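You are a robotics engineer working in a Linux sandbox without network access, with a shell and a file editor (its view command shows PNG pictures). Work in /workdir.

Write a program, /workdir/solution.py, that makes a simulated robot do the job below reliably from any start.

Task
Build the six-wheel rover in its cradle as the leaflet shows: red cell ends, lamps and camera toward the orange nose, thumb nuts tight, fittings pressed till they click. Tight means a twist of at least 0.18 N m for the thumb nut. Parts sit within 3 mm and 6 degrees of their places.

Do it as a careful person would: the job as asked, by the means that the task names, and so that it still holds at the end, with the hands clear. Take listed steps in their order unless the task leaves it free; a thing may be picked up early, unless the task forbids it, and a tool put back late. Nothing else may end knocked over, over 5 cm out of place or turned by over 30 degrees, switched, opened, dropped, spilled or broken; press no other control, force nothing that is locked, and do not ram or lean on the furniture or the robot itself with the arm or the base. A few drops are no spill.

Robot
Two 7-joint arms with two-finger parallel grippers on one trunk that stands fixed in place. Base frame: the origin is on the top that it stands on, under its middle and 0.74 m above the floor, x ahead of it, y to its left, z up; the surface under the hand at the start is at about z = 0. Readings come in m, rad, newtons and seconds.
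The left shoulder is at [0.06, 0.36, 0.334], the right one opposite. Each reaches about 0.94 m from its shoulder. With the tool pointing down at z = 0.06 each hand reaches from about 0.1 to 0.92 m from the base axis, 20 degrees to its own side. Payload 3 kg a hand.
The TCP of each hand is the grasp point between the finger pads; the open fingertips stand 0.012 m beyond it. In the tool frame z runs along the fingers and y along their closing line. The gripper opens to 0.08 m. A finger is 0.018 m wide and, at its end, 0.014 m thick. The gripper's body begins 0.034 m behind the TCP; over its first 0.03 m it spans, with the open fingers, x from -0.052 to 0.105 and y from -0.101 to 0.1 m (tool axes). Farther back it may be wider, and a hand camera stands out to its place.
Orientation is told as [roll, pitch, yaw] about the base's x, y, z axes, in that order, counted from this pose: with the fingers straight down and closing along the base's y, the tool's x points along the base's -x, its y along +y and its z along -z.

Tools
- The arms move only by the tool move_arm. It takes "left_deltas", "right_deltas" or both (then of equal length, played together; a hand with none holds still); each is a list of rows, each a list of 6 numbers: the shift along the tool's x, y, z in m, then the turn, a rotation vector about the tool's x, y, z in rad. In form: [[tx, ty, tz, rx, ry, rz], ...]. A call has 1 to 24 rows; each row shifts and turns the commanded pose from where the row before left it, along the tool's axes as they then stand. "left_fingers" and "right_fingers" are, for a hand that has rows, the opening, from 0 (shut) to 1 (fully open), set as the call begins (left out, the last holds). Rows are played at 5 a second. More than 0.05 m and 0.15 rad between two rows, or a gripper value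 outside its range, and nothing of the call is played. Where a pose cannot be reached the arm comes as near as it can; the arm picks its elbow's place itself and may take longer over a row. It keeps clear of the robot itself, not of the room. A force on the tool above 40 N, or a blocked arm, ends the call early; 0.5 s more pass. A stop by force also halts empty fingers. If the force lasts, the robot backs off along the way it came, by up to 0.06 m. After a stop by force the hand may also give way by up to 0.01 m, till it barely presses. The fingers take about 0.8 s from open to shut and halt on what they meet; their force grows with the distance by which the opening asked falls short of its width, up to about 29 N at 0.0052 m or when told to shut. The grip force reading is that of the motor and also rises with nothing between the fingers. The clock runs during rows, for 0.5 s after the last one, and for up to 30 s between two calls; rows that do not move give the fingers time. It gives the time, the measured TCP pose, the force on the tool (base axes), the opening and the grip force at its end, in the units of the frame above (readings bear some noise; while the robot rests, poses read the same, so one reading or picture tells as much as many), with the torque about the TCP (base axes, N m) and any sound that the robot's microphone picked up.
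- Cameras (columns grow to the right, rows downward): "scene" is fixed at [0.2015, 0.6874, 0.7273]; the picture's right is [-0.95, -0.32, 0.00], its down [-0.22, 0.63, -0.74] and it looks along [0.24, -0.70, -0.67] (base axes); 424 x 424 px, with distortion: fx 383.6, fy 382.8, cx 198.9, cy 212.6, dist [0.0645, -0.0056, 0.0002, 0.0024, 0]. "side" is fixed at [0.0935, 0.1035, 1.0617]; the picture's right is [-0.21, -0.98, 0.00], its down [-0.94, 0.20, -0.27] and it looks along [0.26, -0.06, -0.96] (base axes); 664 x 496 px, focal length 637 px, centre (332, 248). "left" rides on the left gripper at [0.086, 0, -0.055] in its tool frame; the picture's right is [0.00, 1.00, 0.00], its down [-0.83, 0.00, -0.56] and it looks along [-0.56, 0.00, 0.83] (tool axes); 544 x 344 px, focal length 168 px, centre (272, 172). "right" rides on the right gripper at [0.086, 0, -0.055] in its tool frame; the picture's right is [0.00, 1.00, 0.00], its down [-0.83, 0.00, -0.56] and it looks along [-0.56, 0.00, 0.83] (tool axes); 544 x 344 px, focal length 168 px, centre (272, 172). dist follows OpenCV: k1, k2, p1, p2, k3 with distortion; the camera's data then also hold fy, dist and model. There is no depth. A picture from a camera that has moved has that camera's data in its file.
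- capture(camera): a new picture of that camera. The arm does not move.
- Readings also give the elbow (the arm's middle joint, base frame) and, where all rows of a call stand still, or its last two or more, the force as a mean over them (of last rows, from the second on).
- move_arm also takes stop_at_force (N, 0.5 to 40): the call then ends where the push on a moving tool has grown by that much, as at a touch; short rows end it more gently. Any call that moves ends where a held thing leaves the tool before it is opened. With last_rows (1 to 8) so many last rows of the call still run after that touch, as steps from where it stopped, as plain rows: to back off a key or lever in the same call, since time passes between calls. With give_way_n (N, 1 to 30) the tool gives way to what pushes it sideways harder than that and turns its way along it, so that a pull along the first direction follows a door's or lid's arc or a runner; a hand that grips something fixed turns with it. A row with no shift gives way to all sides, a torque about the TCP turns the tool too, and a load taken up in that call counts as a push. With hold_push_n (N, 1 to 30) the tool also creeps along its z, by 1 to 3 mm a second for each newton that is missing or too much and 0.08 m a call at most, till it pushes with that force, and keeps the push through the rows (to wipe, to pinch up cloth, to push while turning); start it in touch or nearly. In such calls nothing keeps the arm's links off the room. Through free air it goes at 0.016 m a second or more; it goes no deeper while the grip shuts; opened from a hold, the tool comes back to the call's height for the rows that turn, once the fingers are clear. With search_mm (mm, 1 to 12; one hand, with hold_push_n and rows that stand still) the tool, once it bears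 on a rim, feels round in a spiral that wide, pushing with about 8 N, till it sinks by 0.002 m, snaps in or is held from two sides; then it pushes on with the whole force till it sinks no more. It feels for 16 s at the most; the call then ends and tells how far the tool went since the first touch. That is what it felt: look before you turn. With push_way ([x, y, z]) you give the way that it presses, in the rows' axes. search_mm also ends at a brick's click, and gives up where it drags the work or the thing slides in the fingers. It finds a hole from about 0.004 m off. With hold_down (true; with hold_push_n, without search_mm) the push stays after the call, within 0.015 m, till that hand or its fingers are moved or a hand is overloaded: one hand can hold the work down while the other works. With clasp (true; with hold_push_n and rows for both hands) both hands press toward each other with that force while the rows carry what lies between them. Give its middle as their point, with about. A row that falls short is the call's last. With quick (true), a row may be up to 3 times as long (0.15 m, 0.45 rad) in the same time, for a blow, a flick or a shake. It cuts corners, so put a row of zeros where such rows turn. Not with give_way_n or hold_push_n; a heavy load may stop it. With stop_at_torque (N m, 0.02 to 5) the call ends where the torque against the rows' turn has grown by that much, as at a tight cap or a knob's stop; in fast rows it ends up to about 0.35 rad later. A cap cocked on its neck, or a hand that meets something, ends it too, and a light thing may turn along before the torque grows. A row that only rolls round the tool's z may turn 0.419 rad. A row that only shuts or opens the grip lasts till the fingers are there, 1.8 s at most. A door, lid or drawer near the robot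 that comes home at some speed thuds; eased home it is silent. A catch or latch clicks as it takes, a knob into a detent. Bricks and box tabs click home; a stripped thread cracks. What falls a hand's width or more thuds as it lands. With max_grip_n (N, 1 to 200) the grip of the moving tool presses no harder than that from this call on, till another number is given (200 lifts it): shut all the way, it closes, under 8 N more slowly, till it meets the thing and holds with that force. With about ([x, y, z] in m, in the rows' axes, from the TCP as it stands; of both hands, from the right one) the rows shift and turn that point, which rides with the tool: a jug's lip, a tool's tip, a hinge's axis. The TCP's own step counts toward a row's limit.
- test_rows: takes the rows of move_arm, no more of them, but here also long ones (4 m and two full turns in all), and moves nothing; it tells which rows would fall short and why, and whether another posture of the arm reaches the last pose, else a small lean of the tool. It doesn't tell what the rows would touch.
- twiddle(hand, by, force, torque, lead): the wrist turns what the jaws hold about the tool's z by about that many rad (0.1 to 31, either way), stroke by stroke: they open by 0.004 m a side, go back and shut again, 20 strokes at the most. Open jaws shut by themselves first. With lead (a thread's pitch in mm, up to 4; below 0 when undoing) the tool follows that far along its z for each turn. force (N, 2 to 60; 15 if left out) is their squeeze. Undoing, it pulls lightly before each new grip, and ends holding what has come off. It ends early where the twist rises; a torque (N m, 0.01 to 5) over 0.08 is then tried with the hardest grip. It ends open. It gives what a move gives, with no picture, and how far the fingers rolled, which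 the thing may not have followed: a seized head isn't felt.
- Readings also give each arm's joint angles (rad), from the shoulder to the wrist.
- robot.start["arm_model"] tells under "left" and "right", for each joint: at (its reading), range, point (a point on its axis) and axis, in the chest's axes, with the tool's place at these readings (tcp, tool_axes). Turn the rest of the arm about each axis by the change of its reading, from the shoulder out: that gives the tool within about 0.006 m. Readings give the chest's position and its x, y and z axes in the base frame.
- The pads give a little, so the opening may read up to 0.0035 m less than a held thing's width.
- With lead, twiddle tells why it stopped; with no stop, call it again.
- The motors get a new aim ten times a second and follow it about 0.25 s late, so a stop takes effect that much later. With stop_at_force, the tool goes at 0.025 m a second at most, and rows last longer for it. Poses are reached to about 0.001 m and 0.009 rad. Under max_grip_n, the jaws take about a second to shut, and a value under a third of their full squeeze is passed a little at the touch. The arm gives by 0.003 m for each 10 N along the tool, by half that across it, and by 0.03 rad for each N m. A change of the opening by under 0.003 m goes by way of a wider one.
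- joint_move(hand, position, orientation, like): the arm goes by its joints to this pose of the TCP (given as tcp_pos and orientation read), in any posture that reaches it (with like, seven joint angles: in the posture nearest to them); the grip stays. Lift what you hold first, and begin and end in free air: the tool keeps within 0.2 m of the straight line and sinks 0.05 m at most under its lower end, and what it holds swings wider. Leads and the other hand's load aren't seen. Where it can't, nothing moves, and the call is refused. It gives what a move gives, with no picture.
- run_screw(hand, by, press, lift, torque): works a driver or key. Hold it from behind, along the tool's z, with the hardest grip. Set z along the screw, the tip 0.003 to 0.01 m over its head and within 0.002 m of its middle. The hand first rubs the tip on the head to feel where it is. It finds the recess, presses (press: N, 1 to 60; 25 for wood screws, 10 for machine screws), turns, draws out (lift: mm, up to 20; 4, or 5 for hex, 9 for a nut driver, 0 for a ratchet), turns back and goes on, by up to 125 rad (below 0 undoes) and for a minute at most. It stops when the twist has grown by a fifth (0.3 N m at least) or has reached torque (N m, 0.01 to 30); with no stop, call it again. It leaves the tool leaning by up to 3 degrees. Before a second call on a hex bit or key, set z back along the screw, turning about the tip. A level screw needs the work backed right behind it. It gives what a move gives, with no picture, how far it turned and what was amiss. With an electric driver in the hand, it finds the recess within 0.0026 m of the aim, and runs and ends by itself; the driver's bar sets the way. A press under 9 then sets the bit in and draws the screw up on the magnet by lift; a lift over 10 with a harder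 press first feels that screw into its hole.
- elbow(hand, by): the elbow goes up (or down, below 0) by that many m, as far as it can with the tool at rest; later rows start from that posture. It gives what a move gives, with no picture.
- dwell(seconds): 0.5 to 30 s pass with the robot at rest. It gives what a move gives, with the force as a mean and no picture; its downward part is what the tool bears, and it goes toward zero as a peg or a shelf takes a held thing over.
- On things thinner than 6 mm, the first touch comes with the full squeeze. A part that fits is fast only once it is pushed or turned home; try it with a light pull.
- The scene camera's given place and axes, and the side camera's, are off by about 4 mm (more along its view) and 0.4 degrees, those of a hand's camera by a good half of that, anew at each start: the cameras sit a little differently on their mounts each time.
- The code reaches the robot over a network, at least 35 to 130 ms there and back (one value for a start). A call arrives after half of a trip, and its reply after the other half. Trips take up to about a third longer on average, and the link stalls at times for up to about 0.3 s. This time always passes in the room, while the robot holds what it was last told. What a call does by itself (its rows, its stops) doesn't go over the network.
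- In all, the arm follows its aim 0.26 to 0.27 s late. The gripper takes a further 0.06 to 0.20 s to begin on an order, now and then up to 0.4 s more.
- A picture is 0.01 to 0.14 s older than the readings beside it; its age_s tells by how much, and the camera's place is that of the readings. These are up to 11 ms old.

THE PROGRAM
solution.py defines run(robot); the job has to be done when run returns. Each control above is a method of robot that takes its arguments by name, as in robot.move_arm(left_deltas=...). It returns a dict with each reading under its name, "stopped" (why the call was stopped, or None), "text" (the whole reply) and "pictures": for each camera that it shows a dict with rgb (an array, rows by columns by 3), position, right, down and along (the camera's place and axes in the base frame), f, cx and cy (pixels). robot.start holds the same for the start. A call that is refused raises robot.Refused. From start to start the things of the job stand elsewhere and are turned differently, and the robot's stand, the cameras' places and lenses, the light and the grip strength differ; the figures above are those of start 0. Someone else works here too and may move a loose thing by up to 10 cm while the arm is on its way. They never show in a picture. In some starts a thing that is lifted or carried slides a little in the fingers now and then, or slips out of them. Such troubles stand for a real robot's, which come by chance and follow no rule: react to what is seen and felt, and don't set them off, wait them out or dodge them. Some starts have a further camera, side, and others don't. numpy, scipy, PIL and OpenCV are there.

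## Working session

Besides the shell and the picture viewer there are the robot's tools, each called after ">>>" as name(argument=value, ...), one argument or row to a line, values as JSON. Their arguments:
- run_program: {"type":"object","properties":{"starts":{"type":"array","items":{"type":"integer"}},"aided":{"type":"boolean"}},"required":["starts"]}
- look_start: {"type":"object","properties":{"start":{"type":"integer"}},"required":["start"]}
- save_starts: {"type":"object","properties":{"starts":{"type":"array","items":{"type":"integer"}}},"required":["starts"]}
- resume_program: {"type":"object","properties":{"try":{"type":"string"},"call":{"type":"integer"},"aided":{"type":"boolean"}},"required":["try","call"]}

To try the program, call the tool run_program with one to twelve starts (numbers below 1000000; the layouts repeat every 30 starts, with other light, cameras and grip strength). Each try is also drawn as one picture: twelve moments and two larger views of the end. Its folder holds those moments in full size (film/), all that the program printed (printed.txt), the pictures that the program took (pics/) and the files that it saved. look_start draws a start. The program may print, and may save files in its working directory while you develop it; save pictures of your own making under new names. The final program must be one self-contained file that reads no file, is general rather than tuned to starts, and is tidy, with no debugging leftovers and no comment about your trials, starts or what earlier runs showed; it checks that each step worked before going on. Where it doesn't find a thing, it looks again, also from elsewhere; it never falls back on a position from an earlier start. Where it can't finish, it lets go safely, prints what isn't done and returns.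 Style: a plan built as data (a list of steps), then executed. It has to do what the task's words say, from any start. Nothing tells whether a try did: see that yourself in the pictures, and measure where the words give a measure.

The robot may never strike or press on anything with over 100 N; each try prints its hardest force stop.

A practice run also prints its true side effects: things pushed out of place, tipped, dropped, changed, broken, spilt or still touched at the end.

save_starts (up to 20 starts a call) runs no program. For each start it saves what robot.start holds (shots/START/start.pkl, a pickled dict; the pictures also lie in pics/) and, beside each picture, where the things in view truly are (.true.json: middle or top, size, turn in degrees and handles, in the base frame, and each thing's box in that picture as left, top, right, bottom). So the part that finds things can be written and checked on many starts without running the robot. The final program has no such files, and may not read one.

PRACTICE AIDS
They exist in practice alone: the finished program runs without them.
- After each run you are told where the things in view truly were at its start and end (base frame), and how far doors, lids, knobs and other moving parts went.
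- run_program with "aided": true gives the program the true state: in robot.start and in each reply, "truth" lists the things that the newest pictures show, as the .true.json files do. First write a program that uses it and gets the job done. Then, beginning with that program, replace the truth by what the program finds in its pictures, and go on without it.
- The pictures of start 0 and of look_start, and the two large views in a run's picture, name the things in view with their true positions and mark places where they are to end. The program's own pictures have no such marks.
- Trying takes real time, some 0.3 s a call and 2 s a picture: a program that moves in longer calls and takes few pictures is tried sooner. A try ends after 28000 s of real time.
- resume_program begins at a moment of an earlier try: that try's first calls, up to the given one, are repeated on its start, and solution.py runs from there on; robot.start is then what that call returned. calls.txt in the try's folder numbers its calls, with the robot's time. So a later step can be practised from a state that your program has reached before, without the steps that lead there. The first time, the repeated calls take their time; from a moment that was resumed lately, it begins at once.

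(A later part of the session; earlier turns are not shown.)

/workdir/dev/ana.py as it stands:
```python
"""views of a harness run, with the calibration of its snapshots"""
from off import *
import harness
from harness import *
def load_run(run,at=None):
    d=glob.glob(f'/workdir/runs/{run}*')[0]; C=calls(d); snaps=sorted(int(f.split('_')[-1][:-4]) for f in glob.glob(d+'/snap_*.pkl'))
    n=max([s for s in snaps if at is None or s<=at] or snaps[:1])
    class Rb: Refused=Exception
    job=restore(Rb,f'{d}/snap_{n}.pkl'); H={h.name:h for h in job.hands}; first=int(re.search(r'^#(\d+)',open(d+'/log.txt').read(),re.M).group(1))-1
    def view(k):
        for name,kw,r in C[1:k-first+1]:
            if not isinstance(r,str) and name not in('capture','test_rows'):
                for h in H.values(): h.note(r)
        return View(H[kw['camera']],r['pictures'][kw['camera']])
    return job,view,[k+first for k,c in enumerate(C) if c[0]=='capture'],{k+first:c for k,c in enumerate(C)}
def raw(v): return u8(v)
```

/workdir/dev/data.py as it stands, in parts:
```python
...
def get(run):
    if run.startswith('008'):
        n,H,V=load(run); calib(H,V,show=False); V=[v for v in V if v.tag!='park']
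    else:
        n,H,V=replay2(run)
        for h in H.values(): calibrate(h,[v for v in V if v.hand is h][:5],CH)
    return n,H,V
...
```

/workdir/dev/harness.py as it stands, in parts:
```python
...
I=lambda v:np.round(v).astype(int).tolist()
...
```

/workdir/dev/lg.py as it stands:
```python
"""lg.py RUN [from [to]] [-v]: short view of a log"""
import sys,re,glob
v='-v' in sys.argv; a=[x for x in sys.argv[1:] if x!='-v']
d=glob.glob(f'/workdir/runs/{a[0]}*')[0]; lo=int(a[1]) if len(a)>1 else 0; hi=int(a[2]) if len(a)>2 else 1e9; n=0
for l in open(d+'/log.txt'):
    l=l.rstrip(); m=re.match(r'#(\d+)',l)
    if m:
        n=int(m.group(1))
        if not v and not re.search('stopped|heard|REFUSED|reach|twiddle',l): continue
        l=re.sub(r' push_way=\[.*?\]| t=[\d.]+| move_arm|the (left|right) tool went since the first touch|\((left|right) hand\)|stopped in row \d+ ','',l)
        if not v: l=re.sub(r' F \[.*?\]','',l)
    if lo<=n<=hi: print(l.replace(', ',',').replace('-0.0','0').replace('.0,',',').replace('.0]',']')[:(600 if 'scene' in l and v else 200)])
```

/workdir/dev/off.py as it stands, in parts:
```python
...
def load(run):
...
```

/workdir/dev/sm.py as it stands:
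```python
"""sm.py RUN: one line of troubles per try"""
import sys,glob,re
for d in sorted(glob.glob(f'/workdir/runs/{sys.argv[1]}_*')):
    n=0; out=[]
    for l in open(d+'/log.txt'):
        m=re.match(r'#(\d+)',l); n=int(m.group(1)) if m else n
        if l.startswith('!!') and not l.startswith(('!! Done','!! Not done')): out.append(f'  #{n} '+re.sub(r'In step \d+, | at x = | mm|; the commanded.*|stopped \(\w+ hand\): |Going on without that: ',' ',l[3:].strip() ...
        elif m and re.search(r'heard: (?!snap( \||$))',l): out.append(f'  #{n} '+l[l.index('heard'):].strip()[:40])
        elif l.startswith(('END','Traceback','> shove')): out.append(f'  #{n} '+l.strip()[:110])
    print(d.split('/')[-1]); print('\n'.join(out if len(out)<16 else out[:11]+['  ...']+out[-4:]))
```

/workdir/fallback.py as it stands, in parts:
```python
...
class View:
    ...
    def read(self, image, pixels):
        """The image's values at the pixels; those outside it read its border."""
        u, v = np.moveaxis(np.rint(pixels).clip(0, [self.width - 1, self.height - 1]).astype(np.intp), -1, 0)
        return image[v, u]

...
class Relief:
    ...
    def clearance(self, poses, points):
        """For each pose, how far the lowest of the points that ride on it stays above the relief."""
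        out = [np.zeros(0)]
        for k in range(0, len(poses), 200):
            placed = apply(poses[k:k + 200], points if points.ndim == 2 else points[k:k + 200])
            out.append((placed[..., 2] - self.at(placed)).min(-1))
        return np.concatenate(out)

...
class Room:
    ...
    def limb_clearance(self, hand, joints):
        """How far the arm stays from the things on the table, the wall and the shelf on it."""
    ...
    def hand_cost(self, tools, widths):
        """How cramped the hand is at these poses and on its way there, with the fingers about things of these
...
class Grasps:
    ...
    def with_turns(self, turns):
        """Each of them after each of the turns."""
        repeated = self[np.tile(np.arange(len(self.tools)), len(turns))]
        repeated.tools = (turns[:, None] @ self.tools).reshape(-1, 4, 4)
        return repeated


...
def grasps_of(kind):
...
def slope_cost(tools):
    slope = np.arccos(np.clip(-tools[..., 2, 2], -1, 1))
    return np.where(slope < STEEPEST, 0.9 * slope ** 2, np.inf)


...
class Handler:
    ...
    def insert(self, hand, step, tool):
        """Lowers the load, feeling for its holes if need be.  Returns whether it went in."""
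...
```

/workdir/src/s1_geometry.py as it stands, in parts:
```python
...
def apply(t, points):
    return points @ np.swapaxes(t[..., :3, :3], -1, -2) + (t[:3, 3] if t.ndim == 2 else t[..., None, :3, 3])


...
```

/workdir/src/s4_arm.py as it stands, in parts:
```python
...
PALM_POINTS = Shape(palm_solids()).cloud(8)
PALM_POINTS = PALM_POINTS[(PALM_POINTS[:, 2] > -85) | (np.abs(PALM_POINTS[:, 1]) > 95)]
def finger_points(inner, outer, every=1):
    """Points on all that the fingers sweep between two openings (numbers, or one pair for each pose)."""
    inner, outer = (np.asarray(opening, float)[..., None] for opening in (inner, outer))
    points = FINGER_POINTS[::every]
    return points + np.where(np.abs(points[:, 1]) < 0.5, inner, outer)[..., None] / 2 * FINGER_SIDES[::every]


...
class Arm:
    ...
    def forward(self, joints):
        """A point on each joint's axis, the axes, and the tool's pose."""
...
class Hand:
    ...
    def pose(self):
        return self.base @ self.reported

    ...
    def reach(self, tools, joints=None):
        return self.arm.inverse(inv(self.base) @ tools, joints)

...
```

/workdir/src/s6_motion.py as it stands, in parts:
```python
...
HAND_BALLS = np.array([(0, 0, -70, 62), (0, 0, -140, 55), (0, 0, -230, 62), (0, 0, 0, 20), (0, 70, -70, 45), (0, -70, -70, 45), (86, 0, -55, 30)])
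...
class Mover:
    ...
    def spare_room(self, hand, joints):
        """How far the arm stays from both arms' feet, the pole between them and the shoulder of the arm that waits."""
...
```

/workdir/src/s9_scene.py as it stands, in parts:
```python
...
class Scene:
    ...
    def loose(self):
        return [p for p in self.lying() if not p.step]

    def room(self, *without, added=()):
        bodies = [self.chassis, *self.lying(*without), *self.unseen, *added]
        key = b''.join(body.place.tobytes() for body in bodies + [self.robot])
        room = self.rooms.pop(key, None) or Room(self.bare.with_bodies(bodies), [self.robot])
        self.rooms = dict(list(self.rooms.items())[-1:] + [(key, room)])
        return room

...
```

>>> run_program(
  starts=[0,1,2,3,4,11,14,20],
)

```text
start 0: the program ran to its end; ended at 641 s after 400 calls; force stops 0; side effects: none; picture: runs/030_start0/film.png
truly, at the start (base frame, m): rover deck middle [0.487, 0.009, 0.036], turned -90.0 degrees; sample canister middle [0.509, -0.293, 0.027], turned 164.0 degrees; green cell middle [0.388, 0.318, 0.019], turned 149.0 degrees; green cell middle [0.17, 0.27, 0.009], turned 127.0 degrees; yellow wheel unit middle [0.566, 0.287, 0.026], turned 148.0 degrees; yellow wheel unit middle [0.313, 0.275, 0.039], turned -90.0 degrees; yellow wheel unit middle [0.226, 0.115, 0.029], turned -84.0 degrees; blue wheel unit middle [0.192, -0.062, 0.026], turned -9.0 degrees; blue wheel unit middle [0.399, -0.195, 0.039], turned -178.0 degrees; blue wheel unit middle [0.218, -0.118, 0.029], turned 89.0 degrees; headlamp bar middle [0.244, -0.345, 0.019], turned 39.0 degrees; rear bumper middle [0.276, 0.18, 0.018], turned -60.0 degrees; thumb nut middle [0.471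, 0.34, 0.017], turned -23.0 degrees; thumb nut middle [0.375, 0.229, 0.017], turned -10.0 degrees; camera mast middle [0.5, -0.18, 0.055], turned -90.0 degrees; rover camera middle [0.378, -0.336, 0.021], turned 92.0 degrees
truly, at the end (base frame, m): rover deck middle [0.487, 0.009, 0.036], turned -90.0 degrees; sample canister middle [0.509, -0.293, 0.027], turned 164.0 degrees; green cell middle [0.35, -0.04, 0.05], turned -90.0 degrees; green cell middle [0.142, 0.287, 0.009], turned 126.0 degrees; yellow wheel unit middle [0.566, 0.287, 0.026], turned 148.0 degrees; yellow wheel unit middle [0.313, 0.275, 0.039], turned -90.0 degrees; yellow wheel unit middle [0.226, 0.115, 0.029], turned -84.0 degrees; blue wheel unit middle [0.192, -0.062, 0.026], turned -9.0 degrees; blue wheel unit middle [0.399, -0.195, 0.039], turned -178.0 degrees; blue wheel unit middle [0.218, -0.118, 0.029], turned 89.0 degrees; headlamp bar middle [0.244, -0.345, 0.019], turned 39.0 degrees; rear bumper middle [0.276, 0.18, 0.018], turned -60.0 degrees; thumb nut middle [0.471, 0.34, 0.017], turned -23.0 degrees; thumb nut middle [0.375, 0.229, 0.017], turned -10.0 degrees; camera mast middle [0.5, -0.18, 0.055], turned -90.0 degrees; rover camera middle [0.378, -0.336, 0.021], turned 92.0 degrees
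done 1 troubles 19 t=641 cpu 84 mem 281 Giving up: step 2, cell at x = -40 mm does not succeed.

start 1: the program ran to its end; ended at 764 s after 470 calls; force stops 0; side effects: none; picture: runs/030_start1/film.png
truly, at the start (base frame, m): rover deck middle [0.495, 0.05, 0.036], turned -90.0 degrees; sample canister middle [0.536, -0.186, 0.027], turned -176.0 degrees; green cell middle [0.27, 0.219, 0.019], turned -23.0 degrees; green cell middle [0.357, 0.234, 0.019], turned -121.0 degrees; yellow wheel unit middle [0.247, 0.123, 0.039], turned -177.0 degrees; yellow wheel unit middle [0.516, 0.212, 0.039], turned -98.0 degrees; yellow wheel unit middle [0.244, 0.377, 0.039], turned -101.0 degrees; blue wheel unit middle [0.264, -0.26, 0.039], turned 114.0 degrees; blue wheel unit middle [0.42, -0.271, 0.039], turned 84.0 degrees; blue wheel unit middle [0.337, -0.297, 0.039], turned -90.0 degrees; headlamp bar middle [0.248, -0.041, 0.019], turned 0.0 degrees; rear bumper middle [0.454, 0.278, 0.018], turned -41.0 degrees; thumb nut middle [0.537, 0.301, 0.017], turned 114.0 degrees; thumb nut middle [0.475, 0.385, 0.017], turned -108.0 degrees; camera mast middle [0.5, -0.13, 0.055], turned -90.0 degrees; rover camera middle [0.513, -0.363, 0.011], turned 156.0 degrees
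truly, at the end (base frame, m): rover deck middle [0.495, 0.05, 0.036], turned -90.0 degrees; sample canister middle [0.536, -0.186, 0.027], turned -176.0 degrees; green cell middle [0.35, 0.01, 0.049], turned -90.0 degrees; green cell middle [0.349, 0.09, 0.05], turned -90.0 degrees; yellow wheel unit middle [0.302, -0.02, 0.048], turned -90.0 degrees; yellow wheel unit middle [0.302, 0.12, 0.048], turned -91.0 degrees; yellow wheel unit middle [0.245, 0.431, 0.039], turned 106.0 degrees; blue wheel unit middle [0.397, 0.05, 0.048], turned -89.0 degrees; blue wheel unit middle [0.397, 0.12, 0.048], turned -90.0 degrees; blue wheel unit middle [0.397, -0.02, 0.048], turned -90.0 degrees; headlamp bar middle [0.248, -0.041, 0.019], turned 0.0 degrees; rear bumper middle [0.454, 0.278, 0.018], turned -41.0 degrees; thumb nut middle [0.537, 0.301, 0.017], turned 114.0 degrees; thumb nut middle [0.475, 0.385, 0.017], turned -108.0 degrees; camera mast middle [0.5, -0.13, 0.055], turned -90.0 degrees; rover camera middle [0.513, -0.363, 0.011], turned 156.0 degrees
done 7 troubles 21 t=764 cpu 92 mem 284 Giving up: step 4, yellow wheel at x = 0 mm does not succeed.

start 2: the program ran to its end; ended at 471 s after 274 calls; force stops 0; side effects: none; picture: runs/030_start2/film.png
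truly, at the start (base frame, m): rover deck middle [0.495, 0.05, 0.036], turned -90.0 degrees; sample canister middle [0.451, -0.136, 0.027], turned -37.0 degrees; green cell middle [0.364, 0.378, 0.019], turned -90.0 degrees; green cell middle [0.231, 0.414, 0.019], turned -7.0 degrees; yellow wheel unit middle [0.214, 0.297, 0.029], turned -114.0 degrees; yellow wheel unit middle [0.234, 0.149, 0.039], turned 161.0 degrees; yellow wheel unit middle [0.655, 0.371, 0.023], turned -150.0 degrees; blue wheel unit middle [0.265, -0.198, 0.039], turned -101.0 degrees; blue wheel unit middle [0.337, -0.225, 0.039], turned -90.0 degrees; blue wheel unit middle [0.272, -0.294, 0.039], turned 90.0 degrees; headlamp bar middle [0.231, 0.033, 0.019], turned -143.0 degrees; rear bumper middle [0.447, 0.207, 0.018], turned -36.0 degrees; thumb nut middle [0.477, 0.355, 0.017], turned 57.0 degrees; thumb nut middle [0.426, 0.361, 0.017], turned 114.0 degrees; camera mast middle [0.5, -0.13, 0.055], turned -90.0 degrees; rover camera middle [0.226, -0.059, 0.021], turned -97.0 degrees
truly, at the end (base frame, m): rover deck middle [0.495, 0.05, 0.036], turned -90.0 degrees; sample canister middle [0.451, -0.136, 0.027], turned -37.0 degrees; green cell middle [0.35, 0.01, 0.049], turned -90.0 degrees; green cell middle [0.231, 0.414, 0.019], turned -7.0 degrees; yellow wheel unit middle [0.214, 0.297, 0.029], turned -114.0 degrees; yellow wheel unit middle [0.234, 0.149, 0.039], turned 161.0 degrees; yellow wheel unit middle [0.655, 0.371, 0.023], turned -150.0 degrees; blue wheel unit middle [0.265, -0.198, 0.039], turned -101.0 degrees; blue wheel unit middle [0.337, -0.225, 0.039], turned -90.0 degrees; blue wheel unit middle [0.272, -0.294, 0.039], turned 90.0 degrees; headlamp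 bar middle [0.231, 0.033, 0.019], turned -143.0 degrees; rear bumper middle [0.447, 0.207, 0.018], turned -36.0 degrees; thumb nut middle [0.477, 0.355, 0.017], turned 57.0 degrees; thumb nut middle [0.426, 0.361, 0.017], turned 114.0 degrees; camera mast middle [0.5, -0.13, 0.055], turned -90.0 degrees; rover camera middle [0.226, -0.059, 0.021], turned -97.0 degrees
done 1 troubles 21 t=471 cpu 84 mem 281 Giving up: step 2, cell at x = -40 mm does not succeed.

start 3: the program ran to its end; ended at 1361 s after 681 calls; force stops 0; side effects: none; picture: runs/030_start3/film.png
truly, at the start (base frame, m): rover deck middle [0.495, -0.05, 0.036], turned -90.0 degrees; sample canister middle [0.259, -0.139, 0.027], turned -148.0 degrees; green cell middle [0.216, 0.052, 0.017], turned 13.0 degrees; green cell middle [0.468, 0.108, 0.019], turned 48.0 degrees; yellow wheel unit middle [0.377, 0.158, 0.039], turned 13.0 degrees; yellow wheel unit middle [0.518, 0.305, 0.039], turned 17.0 degrees; yellow wheel unit middle [0.604, 0.227, 0.023], turned -90.0 degrees; blue wheel unit middle [0.402, -0.34, 0.039], turned -176.0 degrees; blue wheel unit middle [0.229, -0.072, 0.039], turned -23.0 degrees; blue wheel unit middle [0.362, -0.451, 0.027], turned -178.0 degrees; headlamp bar middle [0.491, -0.457, 0.009], turned -112.0 degrees; rear bumper middle [0.247, 0.185, 0.018], turned 102.0 degrees; thumb nut middle [0.248, 0.272, 0.017], turned 68.0 degrees; thumb nut middle [0.362, 0.313, 0.017], turned 65.0 degrees; camera mast middle [0.5, -0.23, 0.055], turned -90.0 degrees; rover camera middle [0.233, -0.291, 0.021], turned 45.0 degrees
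truly, at the end (base frame, m): rover deck middle [0.351, -0.051, 0.079], turned -90.0 degrees; sample canister middle [0.323, -0.111, 0.083], turned 68.0 degrees; green cell middle [0.35, -0.09, 0.049], turned -90.0 degrees; green cell middle [0.35, -0.01, 0.05], turned -91.0 degrees; yellow wheel unit middle [0.302, 0.02, 0.048], turned -90.0 degrees; yellow wheel unit middle [0.302, -0.12, 0.048], turned -91.0 degrees; yellow wheel unit middle [0.302, -0.05, 0.048], turned -89.0 degrees; blue wheel unit middle [0.397, 0.02, 0.048], turned -89.0 degrees; blue wheel unit middle [0.397, -0.12, 0.048], turned -89.0 degrees; blue wheel unit middle [0.397, -0.05, 0.048], turned -89.0 degrees; headlamp bar middle [0.35, -0.178, 0.057], turned -90.0 degrees; rear bumper middle [0.35, 0.078, 0.056], turned 91.0 degrees; thumb nut middle [0.35, -0.146, 0.074], turned 52.0 degrees; thumb nut middle [0.35, 0.046, 0.074], turned 34.0 degrees; camera mast middle [0.379, -0.112, 0.112], turned -90.0 degrees; rover camera middle [0.379, -0.112, 0.16], turned -90.0 degrees
done 19 troubles 5 t=1360 cpu 88 mem 296

start 4: the program ran to its end; ended at 467 s after 252 calls; force stops 0; side effects: none; picture: runs/030_start4/film.png
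truly, at the start (base frame, m): rover deck middle [0.495, 0.05, 0.036], turned -90.0 degrees; sample canister middle [0.267, -0.042, 0.027], turned 157.0 degrees; green cell middle [0.235, 0.391, 0.019], turned -125.0 degrees; green cell middle [0.451, 0.394, 0.019], turned -50.0 degrees; yellow wheel unit middle [0.358, 0.326, 0.039], turned 64.0 degrees; yellow wheel unit middle [0.25, 0.032, 0.039], turned 85.0 degrees; yellow wheel unit middle [0.241, 0.31, 0.039], turned 94.0 degrees; blue wheel unit middle [0.407, -0.206, 0.039], turned 179.0 degrees; blue wheel unit middle [0.251, -0.233, 0.039], turned 88.0 degrees; blue wheel unit middle [0.566, -0.31, 0.026], turned -93.0 degrees; headlamp bar middle [0.563, -0.202, 0.009], turned 174.0 degrees; rear bumper middle [0.562, 0.326, 0.014], turned 132.0 degrees; thumb nut middle [0.453, 0.275, 0.017], turned 69.0 degrees; thumb nut middle [0.553, 0.398, 0.012], turned -29.0 degrees; camera mast middle [0.5, -0.13, 0.055], turned -90.0 degrees; rover camera middle [0.267, -0.337, 0.019], turned 120.0 degrees
truly, at the end (base frame, m): rover deck middle [0.495, 0.05, 0.036], turned -90.0 degrees; sample canister middle [0.267, -0.042, 0.027], turned 157.0 degrees; green cell middle [0.235, 0.391, 0.019], turned -125.0 degrees; green cell middle [0.35, 0.01, 0.049], turned -90.0 degrees; yellow wheel unit middle [0.132, 0.088, 0.023], turned -90.0 degrees; yellow wheel unit middle [0.25, 0.032, 0.039], turned 85.0 degrees; yellow wheel unit middle [0.241, 0.31, 0.039], turned 94.0 degrees; blue wheel unit middle [0.407, -0.206, 0.039], turned 179.0 degrees; blue wheel unit middle [0.251, -0.233, 0.039], turned 88.0 degrees; blue wheel unit middle [0.566, -0.31, 0.026], turned -93.0 degrees; headlamp bar middle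 [0.563, -0.202, 0.009], turned 174.0 degrees; rear bumper middle [0.562, 0.326, 0.014], turned 132.0 degrees; thumb nut middle [0.453, 0.275, 0.017], turned 69.0 degrees; thumb nut middle [0.553, 0.398, 0.012], turned -29.0 degrees; camera mast middle [0.5, -0.13, 0.055], turned -90.0 degrees; rover camera middle [0.267, -0.337, 0.019], turned 120.0 degrees
done 1 troubles 23 t=467 cpu 94 mem 319 Giving up: step 2, cell at x = -40 mm does not succeed.

start 11: the program ran to its end; ended at 1767 s after 892 calls; force stops 1, the hardest at 40 N; side effects: none; picture: runs/030_start11/film.png
truly, at the start (base frame, m): rover deck middle [0.482, 0.014, 0.036], turned -85.0 degrees; sample canister middle [0.364, -0.159, 0.027], turned -131.0 degrees; green cell middle [0.509, 0.178, 0.019], turned 23.0 degrees; green cell middle [0.588, 0.371, 0.009], turned 144.0 degrees; yellow wheel unit middle [0.313, 0.253, 0.039], turned -90.0 degrees; yellow wheel unit middle [0.258, 0.376, 0.039], turned -103.0 degrees; yellow wheel unit middle [0.233, 0.276, 0.039], turned 49.0 degrees; blue wheel unit middle [0.259, -0.296, 0.039], turned 148.0 degrees; blue wheel unit middle [0.259, -0.142, 0.039], turned -150.0 degrees; blue wheel unit middle [0.425, -0.3, 0.039], turned 107.0 degrees; headlamp bar middle [0.252, -0.004, 0.019], turned -115.0 degrees; rear bumper middle [0.418, 0.214, 0.018], turned -3.0 degrees; thumb nut middle [0.464, 0.372, 0.017], turned -13.0 degrees; thumb nut middle [0.351, 0.399, 0.017], turned -7.0 degrees; camera mast middle [0.5, -0.13, 0.055], turned -90.0 degrees; rover camera middle [0.445, -0.204, 0.021], turned -157.0 degrees
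truly, at the end (base frame, m): rover deck middle [0.348, 0.047, 0.079], turned -90.0 degrees; sample canister middle [0.321, -0.013, 0.083], turned -127.0 degrees; green cell middle [0.348, 0.088, 0.05], turned -90.0 degrees; green cell middle [0.348, 0.008, 0.049], turned -90.0 degrees; yellow wheel unit middle [0.301, -0.023, 0.048], turned -89.0 degrees; yellow wheel unit middle [0.301, 0.047, 0.048], turned -89.0 degrees; yellow wheel unit middle [0.3, 0.118, 0.048], turned -91.0 degrees; blue wheel unit middle [0.396, 0.048, 0.048], turned -90.0 degrees; blue wheel unit middle [0.396, -0.022, 0.048], turned -90.0 degrees; blue wheel unit middle [0.395, 0.118, 0.048], turned -89.0 degrees; headlamp bar middle [0.349, -0.08, 0.057], turned -89.0 degrees; rear bumper middle [0.347, 0.176, 0.056], turned 90.0 degrees; thumb nut middle [0.349, -0.048, 0.074], turned -52.0 degrees; thumb nut middle [0.347, 0.144, 0.074], turned -19.0 degrees; camera mast middle [0.376, -0.015, 0.112], turned -90.0 degrees; rover camera middle [0.376, -0.015, 0.16], turned -90.0 degrees
done 19 troubles 6 t=1767 cpu 114 mem 290

start 14: the program ran to its end; ended at 1361 s after 673 calls; force stops 4, the hardest at 50 N; side effects: none; picture: runs/030_start14/film.png
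truly, at the start (base frame, m): rover deck middle [0.495, 0.1, 0.036], turned -90.0 degrees; sample canister middle [0.427, -0.318, 0.017], turned 102.0 degrees; green cell middle [0.365, 0.419, 0.019], turned -52.0 degrees; green cell middle [0.38, 0.312, 0.019], turned -63.0 degrees; yellow wheel unit middle [0.273, 0.318, 0.039], turned -121.0 degrees; yellow wheel unit middle [0.243, 0.191, 0.039], turned 47.0 degrees; yellow wheel unit middle [0.282, 0.423, 0.036], turned -55.0 degrees; blue wheel unit middle [0.258, -0.102, 0.039], turned 2.0 degrees; blue wheel unit middle [0.179, 0.026, 0.026], turned -155.0 degrees; blue wheel unit middle [0.233, -0.182, 0.039], turned -36.0 degrees; headlamp bar middle [0.572, -0.27, 0.014], turned 107.0 degrees; rear bumper middle [0.416, 0.157, 0.018], turned -1.0 degrees; thumb nut middle [0.461, 0.424, 0.017], turned 58.0 degrees; thumb nut middle [0.424, 0.315, 0.017], turned 123.0 degrees; camera mast middle [0.5, -0.08, 0.055], turned -90.0 degrees; rover camera middle [0.566, -0.182, 0.011], turned 21.0 degrees
truly, at the end (base frame, m): rover deck middle [0.35, 0.1, 0.079], turned -90.0 degrees; sample canister middle [0.323, 0.04, 0.083], turned 100.0 degrees; green cell middle [0.35, 0.14, 0.051], turned -91.0 degrees; green cell middle [0.35, 0.06, 0.049], turned -90.0 degrees; yellow wheel unit middle [0.302, 0.17, 0.048], turned -90.0 degrees; yellow wheel unit middle [0.302, 0.03, 0.048], turned -90.0 degrees; yellow wheel unit middle [0.302, 0.1, 0.048], turned -89.0 degrees; blue wheel unit middle [0.397, 0.03, 0.048], turned -90.0 degrees; blue wheel unit middle [0.397, 0.1, 0.048], turned -90.0 degrees; blue wheel unit middle [0.397, 0.17, 0.048], turned -90.0 degrees; headlamp bar middle [0.35,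 -0.028, 0.057], turned -90.0 degrees; rear bumper middle [0.35, 0.228, 0.056], turned -90.0 degrees; thumb nut middle [0.35, 0.196, 0.074], turned 23.0 degrees; thumb nut middle [0.35, 0.004, 0.074], turned 107.0 degrees; camera mast middle [0.378, 0.038, 0.112], turned -90.0 degrees; rover camera middle [0.378, 0.038, 0.16], turned -89.0 degrees
done 19 troubles 1 t=1361 cpu 79 mem 291

start 20: the program ran to its end; ended at 518 s after 271 calls; force stops 0; side effects: rv cell is still touched; picture: runs/030_start20/film.png
truly, at the start (base frame, m): rover deck middle [0.445, 0.1, 0.036], turned -90.0 degrees; sample canister middle [0.136, 0.037, 0.012], turned 101.0 degrees; green cell middle [0.539, 0.338, 0.009], turned -8.0 degrees; green cell middle [0.121, 0.229, 0.009], turned -90.0 degrees; yellow wheel unit middle [0.263, 0.303, 0.039], turned -90.0 degrees; yellow wheel unit middle [0.188, 0.313, 0.039], turned 150.0 degrees; yellow wheel unit middle [0.17, 0.424, 0.039], turned 64.0 degrees; blue wheel unit middle [0.231, -0.09, 0.039], turned -99.0 degrees; blue wheel unit middle [0.443, -0.29, 0.027], turned -136.0 degrees; blue wheel unit middle [0.317, -0.266, 0.039], turned -2.0 degrees; headlamp bar middle [0.328, -0.187, 0.019], turned -177.0 degrees; rear bumper middle [0.159, 0.117, 0.014], turned -46.0 degrees; thumb nut middle [0.446, 0.272, 0.017], turned 1.0 degrees; thumb nut middle [0.446, 0.439, 0.017], turned 32.0 degrees; camera mast middle [0.45, -0.08, 0.055], turned -90.0 degrees; rover camera middle [0.213, -0.262, 0.021], turned 30.0 degrees
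truly, at the end (base frame, m): rover deck middle [0.445, 0.1, 0.036], turned -90.0 degrees; sample canister middle [0.136, 0.037, 0.012], turned 101.0 degrees; green cell middle [0.3, 0.06, 0.05], turned -90.0 degrees; green cell middle [0.078, 0.229, 0.018], turned -117.0 degrees; yellow wheel unit middle [0.263, 0.303, 0.039], turned -90.0 degrees; yellow wheel unit middle [0.372, -0.107, 0.039], turned 89.0 degrees; yellow wheel unit middle [0.17, 0.424, 0.039], turned 64.0 degrees; blue wheel unit middle [0.231, -0.09, 0.039], turned -99.0 degrees; blue wheel unit middle [0.443, -0.29, 0.027], turned -136.0 degrees; blue wheel unit middle [0.317, -0.266, 0.039], turned -2.0 degrees; headlamp bar middle [0.328, -0.187, 0.019], turned -177.0 degrees; rear bumper middle [0.159, 0.117, 0.014], turned -46.0 degrees; thumb nut middle [0.446, 0.272, 0.017], turned 1.0 degrees; thumb nut middle [0.446, 0.439, 0.017], turned 32.0 degrees; camera mast middle [0.45, -0.08, 0.055], turned -90.0 degrees; rover camera middle [0.213, -0.262, 0.021], turned 30.0 degrees
done 1 troubles 21 t=518 cpu 114 mem 284 Going on without that: the left hand did not arrive (left hand out of reach, approached as far as th
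```

```bash
cd /workdir && python dev/sm.py 030 | cut -c1-150 | uniq -f1 | head -120
```

```text
030_start0
  #79 > shove cell left c=19.53 tilt 40 w=0.0 g=[-56, -40, 59] at [-279, -208, 12] up [-0.26  0.78  0.57] [0, -36, 0
  #105  cell -40 : things have been moved.
  #120 > shove cell left c=19.69 tilt 40 w=0.0 g=[-89, -22, 24] at [-295, -209, 0] up [ 0.   -0.04  1.  ] [-25, -25, 
  #140  cell -40 : the cell cannot be got at.
  ...
  #380  cell -40 : the cell cannot be got at.
  #396 Giving up: step 2, cell -40  does not succeed.
  #400 END done 1 troubles 19 t=641 cpu 84 mem 281 Giving up: step 2, cell at x = -40 mm does not succeed.
030_start1
  #227  yellow wheel -70 : the right hand did not arrive (stopped in row 1 (right hand): the force on the tool changed by as much as was 
  #246  yellow wheel -70 : the right hand was stopped ( the held thing left the tool 
  #267  yellow wheel -70 : the fingers did not get down to the yellow wheel.
  #321 > shove yellow wheel right c=3.95 tilt 40 w=0.0 g=[93, -24, 41] at [-306, -127, 17] up [-0.15  0.01  0.99] [25
  #341 > shove yellow wheel right c=3.88 tilt 40 w=0.0 g=[-16, 109, 5] at [-379, -99, 27] up [-0.15  0.01  0.99] [-32
  #356 > shove yellow wheel left c=19.74 tilt 40 w=0.0 g=[-6, -15, -53] at [-374, -103, 37] up [-0.99 -0.01  0.15] [-
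  #371  yellow wheel 0 : the yellow wheel cannot be got at.
  ...
  #461  yellow wheel 0 : the yellow wheel cannot be got at.
  #467 Giving up: step 4, yellow wheel 0  does not succeed.
  #470 END done 7 troubles 21 t=764 cpu 92 mem 284 Giving up: step 4, yellow wheel at x = 0 mm does not succeed.
030_start11
  #148  blue wheel 0 : the blue wheel is no longer where it was.
  #173  blue wheel 0 : things have been moved.
  #287 > shove yellow wheel right c=1.96 tilt 40 w=0.0 g=[-72, -3, 8] at [-332, -76, 27] up [0.01 0.   1.  ] [-33, 0,
  #300  yellow wheel 0 : things have been moved.
  #320  yellow wheel 0 : the right hand did not arrive (right hand out of reach, approached as far as the arm can: row 3 (row 3: joint 4 
  #337  yellow wheel 0 : things have been moved.
  #571 > shove thumb nut left c=3.61 tilt 20 w=0.0 g=[-66, -68, 24] at [-277, 0, 10] up [-0.01 -0.    1.  ] [72, 0, 0
  #588 > shove thumb nut left c=3.15 tilt 40 w=0.0 g=[-25, 88, 21] at [-273, 0, 10] up [ 0.01 -0.01  1.  ] [72, 0, 0]
  #605 > shove thumb nut right c=3.20 tilt 20 w=0.0 g=[-38, -86, 19] at [-267, 0, 10] up [0.01 0.   1.  ] [72, 0, 0]
  #623  thumb nut -96 : things have been moved.
  #706 heard: pop
  #892 END done 19 troubles 6 t=1767 cpu 114 mem 290
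030_start14
  #230  yellow wheel 70 : the right hand did not arrive (stopped in row 1 (right hand): the force on the tool changed by as much as was a
  #520 heard: pop
  #644 > shove camera right c=0.34 tilt 0 w=0.0 g=[5, 77, 25] at [316, 232, 0] up [ 0.   -0.01  1.  ] [33, 14, 0]
  #673 END done 19 troubles 1 t=1361 cpu 79 mem 291
030_start2
  #80  cell -40 : the cell cannot be got at.
  ...
  #260  cell -40 : the cell cannot be got at.
  #270 Giving up: step 2, cell -40  does not succeed.
  #274 END done 1 troubles 21 t=471 cpu 84 mem 281 Giving up: step 2, cell at x = -40 mm does not succeed.
030_start20
  #64 > shove cell left c=3.50 tilt 40 w=0.0 g=[-85, -14, 26] at [-241, 274, 0] up [-0.01  0.01  1.  ] [0, 36, 0]
  #78  cell 40 : things have been moved.
  #130 > shove cell left c=5.94 tilt 40 w=0.0 g=[-86, 0, 24] at [-92, -229, 0] up [0.01 0.02 1.  ] [25, -25, 0]
  #142  there is no free way for the left hand
  #144  cell -40 : things have been moved.
  #152 > shove cell left c=6.51 tilt 40 w=0.0 g=[-46, 33, 33] at [-131, -225, 1] up [-0.01 -0.34  0.94] [0, -36, 0]
  #167 > shove cell left c=21.85 tilt 40 w=0.0 g=[-113, -45, 15] at [-143, -293, 0] up [-0.01 -0.12  0.99] [0, -72, 0
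  #181  cell -40 : things have been moved.
  #201  cell -40 : the fingers did not get down to the yellow wheel.
  #243  cell -40 : the left hand was stopped: left hand out of reach, approached as far as the arm can: row 1 (row 1: the arm would meet 
  #245  cell -40 : the left hand did not arrive (left hand out of reach, approached as far as the arm can: row 1 (row 1: the arm would me
  ...
  #267 Giving up: step 2, cell -40  does not succeed.
  #269  the left hand did not arrive (left hand out of reach, approached as far as the arm can: row 1 (row 1: the arm would meet the robo
  #271 END done 1 troubles 21 t=518 cpu 114 mem 284 Going on without that: the left hand did not arrive (left hand ou
030_start3
  #167  blue wheel 0 : the right hand did not arrive (stopped in row 1 (right hand): the force on the tool changed by as much as was aske
  #254  yellow wheel 0 : there is no free way for the left hand.
  #384  thumb nut 96 : the fingers did not get down to the thumb nut.
  #414 > shove thumb nut left c=1.18 tilt 40 w=0.0 g=[-52, 76, 19] at [-291, 9, 10] up [-0.01  0.    1.  ] [72, 0, 0]
  #432 > shove thumb nut right c=2.74 tilt 40 w=0.0 g=[-20, -67, 23] at [-325, 28, 10] up [-0.01 -0.01  1.  ] [34, 34
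  #450  thumb nut -96 : things have been moved.
  #516  canister 60 : the canister does not go in.
  #681 END done 19 troubles 5 t=1360 cpu 88 mem 296
030_start4
  #66  cell 40 : things have been moved.
  #97 > shove cell left c=0.74 tilt 20 w=0.0 g=[-123, -10, 24] at [-293, 152, 10] up [ 0.   -0.08  1.  ] [51, 51, 0]
  #114  cell 40 : things have been moved.
  #143  cell -40 : the cell cannot be got at.
  ...
  #244  cell -40 : the cell cannot be got at.
  #248 Giving up: step 2, cell -40  does not succeed.
  #252 END done 1 troubles 23 t=467 cpu 94 mem 319 Giving up: step 2, cell at x = -40 mm does not succeed.
```

```bash
cd /workdir && cat > /tmp/c8.py <<'EOF'
import sys; sys.path.insert(0,'/workdir/dev')
from ana import *
from s6_motion import HAND_BALLS
def terms(hand,joints):
        points, axes, tools = hand.arm.forward(joints)
        wrist = [points[:, 5:6] + 60 * side * axes[:, 5:6] for side in BOTH]
        forearm = [points[:, 3:4] + f * (points[:, 5:6] - points[:, 3:4]) for f in (0, 0.3, 0.6)]
        balls = np.concatenate([apply(tools, HAND_BALLS[:, :3])] + wrist + forearm, 1)
        radii, own = np.r_[HAND_BALLS[:, 3], [55] * 5], hand.arm.points[0]
        x, y, z = np.moveaxis(balls - own * (1, -1, 1), -1, 0)
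        return [np.hypot(x, y) - 100 - radii, np.linalg.norm([x, (np.abs(y) - 90).clip(0), z.clip(0)], axis=0) - 80 - radii,
                  np.linalg.norm(balls[..., :2], axis=2) - 55 - radii, (np.linalg.norm((balls - own)[..., :2], axis=2) - 100 - radii)[:, :-3]]
def study(run,at,name,near):
    job,view,pics,C=load_run(run,at); sc=job.scene; B=inv(job.hands[0].base)
    p=min([p for p in sc.loose() if p.kind.name==name],key=lambda p:np.linalg.norm(apply(B,p.middle)[:2]-near)); print(run,name,I(apply(B,p.middle)),'barred',len(job.mover.barred))
    g=grasps_of(p.kind).with_turns(p.kind.turns); T=p.place@g.tools; ok=np.isfinite(slope_cost(T)); T,g=T[ok],g[ok]; room=sc.room(p)
    hc=room.hand_cost(T,g.widths); print(' grasps',len(T),'hand free',np.isfinite(hc).sum(),'alone',np.isfinite(sc.room(*sc.loose()).hand_cost(T,g.widths)).sum()); T=T[np.isfinite(hc)]
    for h in job.hands:
        if not len(T): break
        q,re=h.reach(T); print(' ',h.name,'reached',re.sum())
        if re.any():
            sp=job.mover.spare_room(h,q); lc=room.limb_clearance(h,q); sp[~re]=-999
            for k in np.argsort(-sp)[:2]: print('    sp %.0f limb %.0f jroom %.2f'%(sp[k],lc[k],h.arm.room(q[k])),(B@T[k])[:3,2].round(2),q[k].round(1),[(int(a.min()),int(a.argmin())) for a in terms(h,q[k:k+1])])
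if __name__=='__main__':
    study('030_start2',100,'cell',(231,414)); study('030_start4',160,'cell',(235,391)); study('030_start0',78,'cell',(170,270)); study('030_start1',320,'yellow wheel',(244,377)); study('030_start1',400,'yellow wheel',(244,430)); study('030_start20',125,'cell',(121,229))
EOF
python /tmp/c8.py
```

```text
030_start2 cell [121, 230, 9] barred 1
 grasps 11364 hand free 38 alone 53
  left reached 4
    sp -17 limb 59 jroom 0.06 [-0.15 -0.18 -0.97] [ 2.7 -0.5 -2.5  3.  -2.5  0.2 -2. ] [(372, 6), (303, 6), (106, 6), (-17, 2)]
    sp -17 limb 59 jroom 0.06 [-0.15 -0.18 -0.97] [ 2.7 -0.5 -2.5  3.  -2.5  0.2 -2. ] [(372, 6), (303, 6), (106, 6), (-17, 2)]
  right reached 38
    sp -51 limb 123 jroom 0.80 [-0.16  0.17 -0.97] [ 1.3  0.6  0.2  2.2  0.4  0.2 -0.5] [(16, 0), (-51, 4), (3, 11), (286, 8)]
    sp -51 limb 123 jroom 0.80 [-0.16  0.17 -0.97] [ 1.3  0.6  0.2  2.2  0.4  0.2 -0.5] [(16, 0), (-51, 4), (3, 11), (286, 8)]
030_start4 cell [238, 392, 19] barred 0
 grasps 11002 hand free 42 alone 48
  left reached 14
    sp -15 limb 67 jroom 0.08 [ 0.08 -0.27 -0.96] [-1.   0.3  0.8  3.   2.3  0.1 -1.6] [(563, 7), (495, 6), (281, 6), (-15, 6)]
    sp -15 limb 67 jroom 0.08 [ 0.08 -0.27 -0.96] [-1.   0.3  0.8  3.   2.3  0.1 -1.6] [(563, 7), (495, 6), (281, 6), (-15, 6)]
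  right reached 34
    sp -34 limb 77 jroom 0.39 [-0.13 -0.12 -0.98] [1.3 1.3 0.  0.7 0.1 1.3 0.3] [(-34, 7), (-15, 7), (38, 9), (555, 8)]
    sp -34 limb 77 jroom 0.39 [-0.13 -0.12 -0.98] [1.3 1.3 0.  0.7 0.1 1.3 0.3] [(-34, 7), (-15, 7), (38, 9), (555, 8)]
030_start0 cell [170, 270, 9] barred 0
 grasps 11226 hand free 44 alone 58
  left reached 8
    sp -7 limb 121 jroom 0.07 [ 0.17  0.11 -0.98] [ 1.1  0.2 -0.4  3.  -2.4  0.2 -1. ] [(405, 7), (341, 7), (133, 4), (-6, 2)]
    sp -7 limb 121 jroom 0.07 [ 0.17  0.11 -0.98] [ 1.1  0.2 -0.4  3.  -2.4  0.2 -1. ] [(405, 7), (341, 7), (133, 4), (-6, 2)]
  right reached 44
    sp -33 limb 99 jroom 0.92 [-0.24  0.23 -0.94] [ 1.2  0.7  0.2  1.9  0.5  0.3 -1.3] [(6, 0), (-32, 7), (43, 10), (344, 8)]
    sp -33 limb 99 jroom 0.92 [-0.24  0.23 -0.94] [ 1.2  0.7  0.2  1.9  0.5  0.3 -1.3] [(6, 0), (-32, 7), (43, 10), (344, 8)]Traceback (most recent call last):
  File "/tmp/c8.py", line 25, in <module>
    study('030_start2',100,'cell',(231,414)); study('030_start4',160,'cell',(235,391)); study('030_start0',78,'cell',(170,270)); study('030_start1',320,'yellow wheel',(244,377)); study('030_start1',400,'yellow wheel',(244,430)); study('030_start20',125,'cell',(121,229))
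                                                                                                                                 ~~~~~^^^^^^^^^^^^^^^^^^^^^^^^^^^^^^^^^^^^^^^^^^^
  File "/tmp/c8.py", line 15, in study
    p=min([p for p in sc.loose() if p.kind.name==name],key=lambda p:np.linalg.norm(apply(B,p.middle)[:2]-near)); print(run,name,I(apply(B,p.middle)),'barred',len(job.mover.barred))
ValueError: min() iterable argument is empty
```

View /workdir/runs/030_start20/film.png

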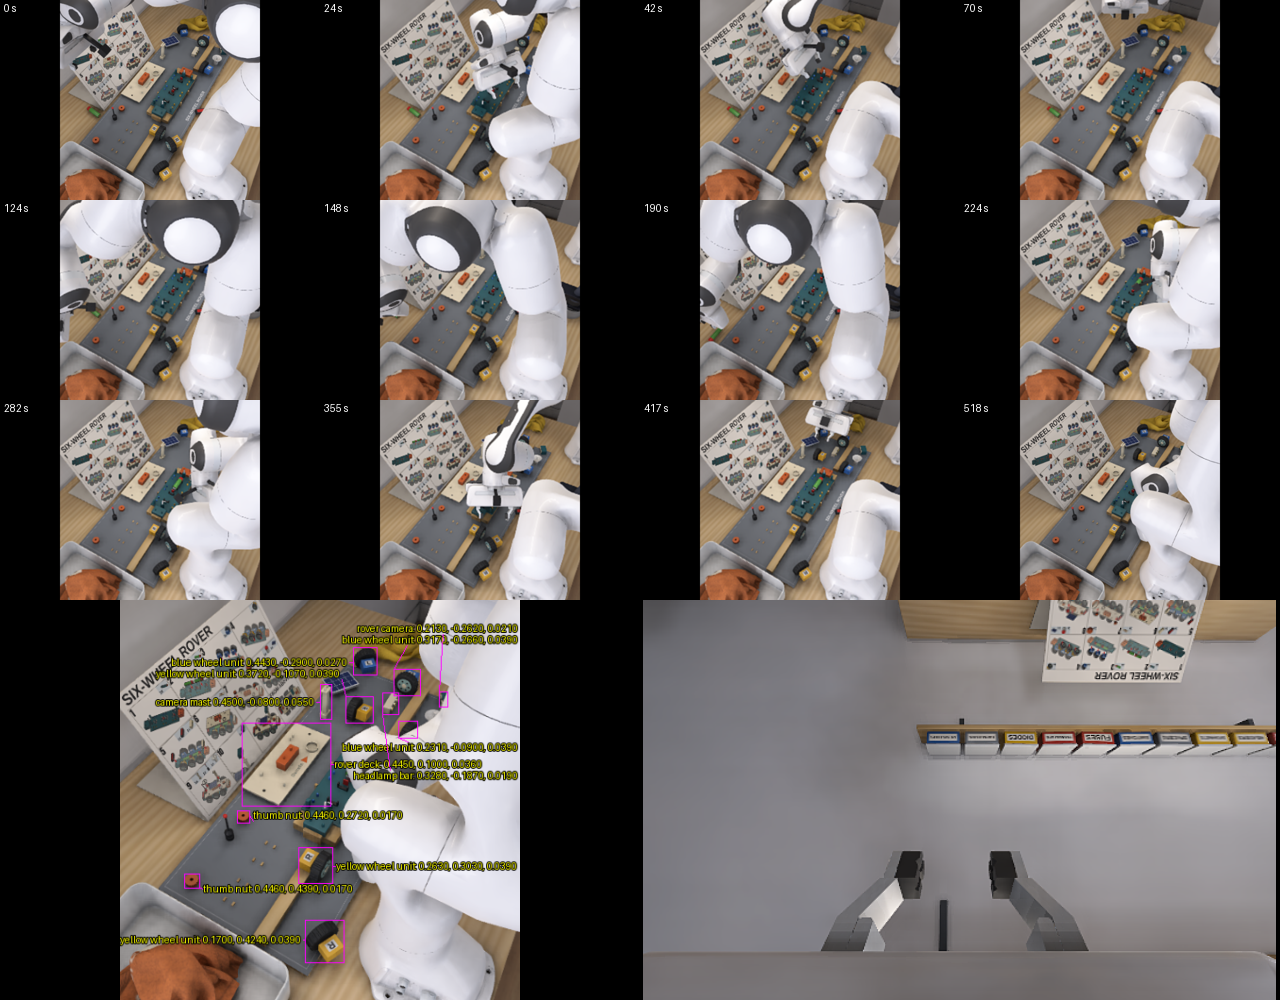

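```bash
cd /workdir && sed -i 's/d=glob.glob(f.\/workdir\/runs\/{run}\*.)\[0\]/d=sorted(glob.glob(f"\/workdir\/runs\/{run}*"),key=len)[0]/' dev/ana.py && sed -i 's/d=glob.glob(f.\/workdir\/runs\/{a\[0\]}\*.)\[0\]/d=sorted(glob.glob(f"\/workdir\/runs\/{a[0]}*"),key=len)[0]/' dev/lg.py && grep -c "key=len" dev/ana.py dev/lg.py; cat > /tmp/c9.py <<'EOF'
exec(open('/tmp/c8.py').read().split("if __name__")[0])
from s4_arm import PALM_POINTS
job,view,pics,C=load_run('030_start4',160); sc=job.scene
place=pose((0,-220,0)); g=grasps_of(CELL); T=place@g.tools; ok=np.isfinite(slope_cost(T))&(g.widths<30); T,g=T[ok],g[ok]; room=sc.room(*sc.loose())
hc=room.hand_cost(T,g.widths)
import collections
c=collections.defaultdict(list)
for t,h,w in zip(T,hc,g.widths):
    if abs(t[0,3]+ (t[2,3]-9)/-t[2,2]*t[0,2])<1: c[round(np.arcsin(t[0,2])/DEG*np.sign(t[0,0]*1))].append((round(t[2,3],1).item(),round(h,1).item(),round(room.tight.clearance(t[None],finger_points(w,w+3))[0],1).item(),round(room.tight.clearance(t[None],PALM_POINTS)[0]).__int__()))
for k in sorted(c): print(k,sorted(set(c[k])))
study('030_start2',100,'cell',(231,414)); study('030_start1',320,'yellow wheel',(244,377)); study('030_start1',400,'yellow wheel',(244,430))
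EOF
python /tmp/c9.py | cut -c1-200
```

```text
dev/ana.py:1
dev/lg.py:1
-60 [(10.5, inf, -4.1, -693), (10.5, inf, -4.1, -62), (12.0, inf, -2.6, -692), (12.0, inf, -2.6, -61), (13.5, inf, -1.1, -690), (13.5, inf, -1.1, -59)]
-50 [(9.0, inf, -6.4, -686), (9.0, inf, -6.4, -48), (10.9, inf, -4.5, -684), (10.9, inf, -4.5, -46), (12.9, inf, -2.6, -682), (12.9, inf, -2.6, -44), (14.8, inf, -0.6, -680), (14.8, inf, -0.6, -42)]
-40 [(9.0, inf, -6.8, -679), (9.0, inf, -6.8, -30), (11.3, inf, -4.5, -677), (11.3, inf, -4.5, -28), (13.6, inf, -2.2, -675), (13.6, inf, -2.2, -26), (15.9, inf, 0.1, -672), (15.9, inf, 0.1, -23)]
-30 [(9.0, inf, -6.7, -673), (9.0, inf, -6.7, -11), (11.6, inf, -4.1, -670), (11.6, inf, -4.1, -9), (14.2, inf, -1.5, -668), (14.2, inf, -1.5, -6), (16.8, inf, 1.1, -665), (16.8, inf, 1.1, -4)]
-20 [(9.0, inf, -6.2, -667), (9.0, inf, -6.2, -635), (11.8, inf, -3.3, -664), (11.8, inf, -3.3, -632), (14.6, inf, -0.5, -661), (14.6, inf, -0.5, -630), (17.5, inf, 2.3, -659), (17.5, inf, 2.3, -625)]
-10 [(9.0, inf, -5.2, -662), (9.0, inf, -5.2, -655), (12.0, inf, -2.2, -659), (12.0, inf, -2.2, -652), (14.9, inf, 0.7, -656), (14.9, inf, 0.7, -649), (17.9, inf, 3.7, -653), (17.9, inf, 3.7, -647)]
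0 [(9.0, inf, -3.8, -658), (12.0, inf, -0.8, -655), (15.0, inf, 2.2, -652), (18.0, inf, 5.2, -649)]
10 [(9.0, inf, -5.2, -662), (9.0, inf, -5.2, -655), (12.0, inf, -2.2, -659), (12.0, inf, -2.2, -652), (14.9, inf, 0.7, -656), (14.9, inf, 0.7, -649), (17.9, inf, 3.7, -653), (17.9, inf, 3.7, -647)]
20 [(9.0, inf, -6.2, -667), (9.0, inf, -6.2, -635), (11.8, inf, -3.3, -664), (11.8, inf, -3.3, -632), (14.6, inf, -0.5, -661), (14.6, inf, -0.5, -630), (17.5, inf, 2.3, -659), (17.5, inf, 2.3, -625)]
30 [(9.0, inf, -6.7, -673), (9.0, inf, -6.7, 17), (11.6, inf, -4.1, -670), (11.6, inf, -4.1, 20), (14.2, inf, -1.5, -668), (14.2, inf, -1.5, 22), (16.8, 0.0, 1.1, 25), (16.8, inf, 1.1, -665)]
40 [(9.0, inf, -6.8, -679), (9.0, inf, -6.8, 7), (11.3, inf, -4.5, -677), (11.3, inf, -4.5, 9), (13.6, inf, -2.2, -675), (13.6, inf, -2.2, 12), (15.9, 0.1, 0.1, 14), (15.9, inf, 0.1, -672)]
50 [(9.0, inf, -6.4, -686), (9.0, inf, -6.4, -5), (10.9, inf, -4.5, -684), (10.9, inf, -4.5, -3), (12.9, inf, -2.6, -682), (12.9, inf, -2.6, -1), (14.8, inf, -0.6, -680), (14.8, inf, -0.6, 1)]
60 [(10.5, inf, -4.1, -693), (10.5, inf, -4.1, -14), (12.0, inf, -2.6, -692), (12.0, inf, -2.6, -13), (13.5, inf, -1.1, -690), (13.5, inf, -1.1, -11)]
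030_start2 cell [233, 414, 19] barred 0
 grasps 11220 hand free 0 alone 0
030_start1 yellow wheel [243, 377, 39] barred 0
 grasps 542 hand free 1 alone 1
  left reached 0
  right reached 0
030_start1 yellow wheel [245, 430, 38] barred 1
 grasps 482 hand free 42 alone 42
  left reached 5
    sp -5 limb 34 jroom 0.17 [-0.25  0.84 -0.48] [ 0.5  0.3 -0.   2.9 -0.9  1.   0. ] [(445, 2), (383, 2), (220, 8), (-5, 5)]
    sp -7 limb 32 jroom 0.17 [-0.25  0.84 -0.48] [ 0.4  0.3 -0.   2.9 -0.9  1.   0. ] [(447, 2), (385, 2), (222, 8), (-6, 5)]
  right reached 42
    sp -6 limb -65 jroom 0.17 [-0.25  0.84 -0.48] [ 0.5  1.5  0.9  1.5 -1.1 -0.2 -3.5] [(-5, 5), (6, 5), (163, 7), (392, 7)]
    sp -7 limb -66 jroom 0.17 [-0.25  0.84 -0.48] [ 0.5  1.5  0.9  1.5 -1.1 -0.2 -3.5] [(-7, 5), (5, 5), (163, 7), (394, 7)]
```

```bash
cd /workdir && cat dev/data.py; ls v/det_* | wc -l; ls v/det_* | tr '\n' ' '; python - <<'EOF'
import json,glob,numpy as np
for n in range(30):
    th={}
    for f in glob.glob(f'/workdir/shots/{n}/**/*.true.json',recursive=True):
        d=json.load(open(f)); d=d if isinstance(d,list) else d.get('things',d)
        for t in d:
            m=t.get('middle') or t.get('top'); th[(t['name'],round(m[0],3),round(m[1],3))]=t
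    out=[]
    for (nm,x,y),t in th.items():
        r=np.hypot(x-.06,abs(y)-.36)*1000
        if r<215 or np.hypot(x,y)<0.17: out.append(f"{nm.split()[-2 if 'unit' in nm else -1]}({x*1000:.0f},{y*1000:.0f}) r{r:.0f}")
    print(n,' '.join(out))
EOF
```

```text
"""survey recordings with truth, for developing the finder"""
from off import *
RUNS=['020_start0']+[f'022_start{n}' for n in (2,4,7,8,17,24,25,28)]+[f'008_start{n}' for n in (11,20,9,22,27,14)]
CH=Shape(chassis_solids()+cradle_solids())
def get(run):
    if run.startswith('008'):
        n,H,V=load(run); calib(H,V,show=False); V=[v for v in V if v.tag!='park']
    else:
        n,H,V=replay2(run)
        for h in H.values(): calibrate(h,[v for v in V if v.hand is h][:5],CH)
    return n,H,V
def truth(n):
    seen={}
    for c in ('side','scene','left','right'):
        for t in json.load(open(f'/workdir/shots/{n%30}/pics/000_{c}.true.json'))['things']: seen[(t['name'],tuple(t['centre']))]=t
    S=inv(station(n))
    return [dict(name=t['name'],c=apply(S,1000*np.array(t['centre'])),yaw=t['yaw']+90,tilt=t['tilt']) for t in seen.values()]
15
v/det_008_start11.pkl v/det_008_start14.pkl v/det_008_start20.pkl v/det_008_start22.pkl v/det_008_start27.pkl v/det_008_start9.pkl v/det_020_start0.pkl v/det_022_start17.pkl v/det_022_start2.pkl v/det_022_start24.pkl v/det_022_start25.pkl v/det_022_start28.pkl v/det_022_start4.pkl v/det_022_start7.pkl v/det_022_start8.pkl Traceback (most recent call last):
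  File "<stdin>", line 7, in <module>
TypeError: 'NoneType' object is not subscriptable
```

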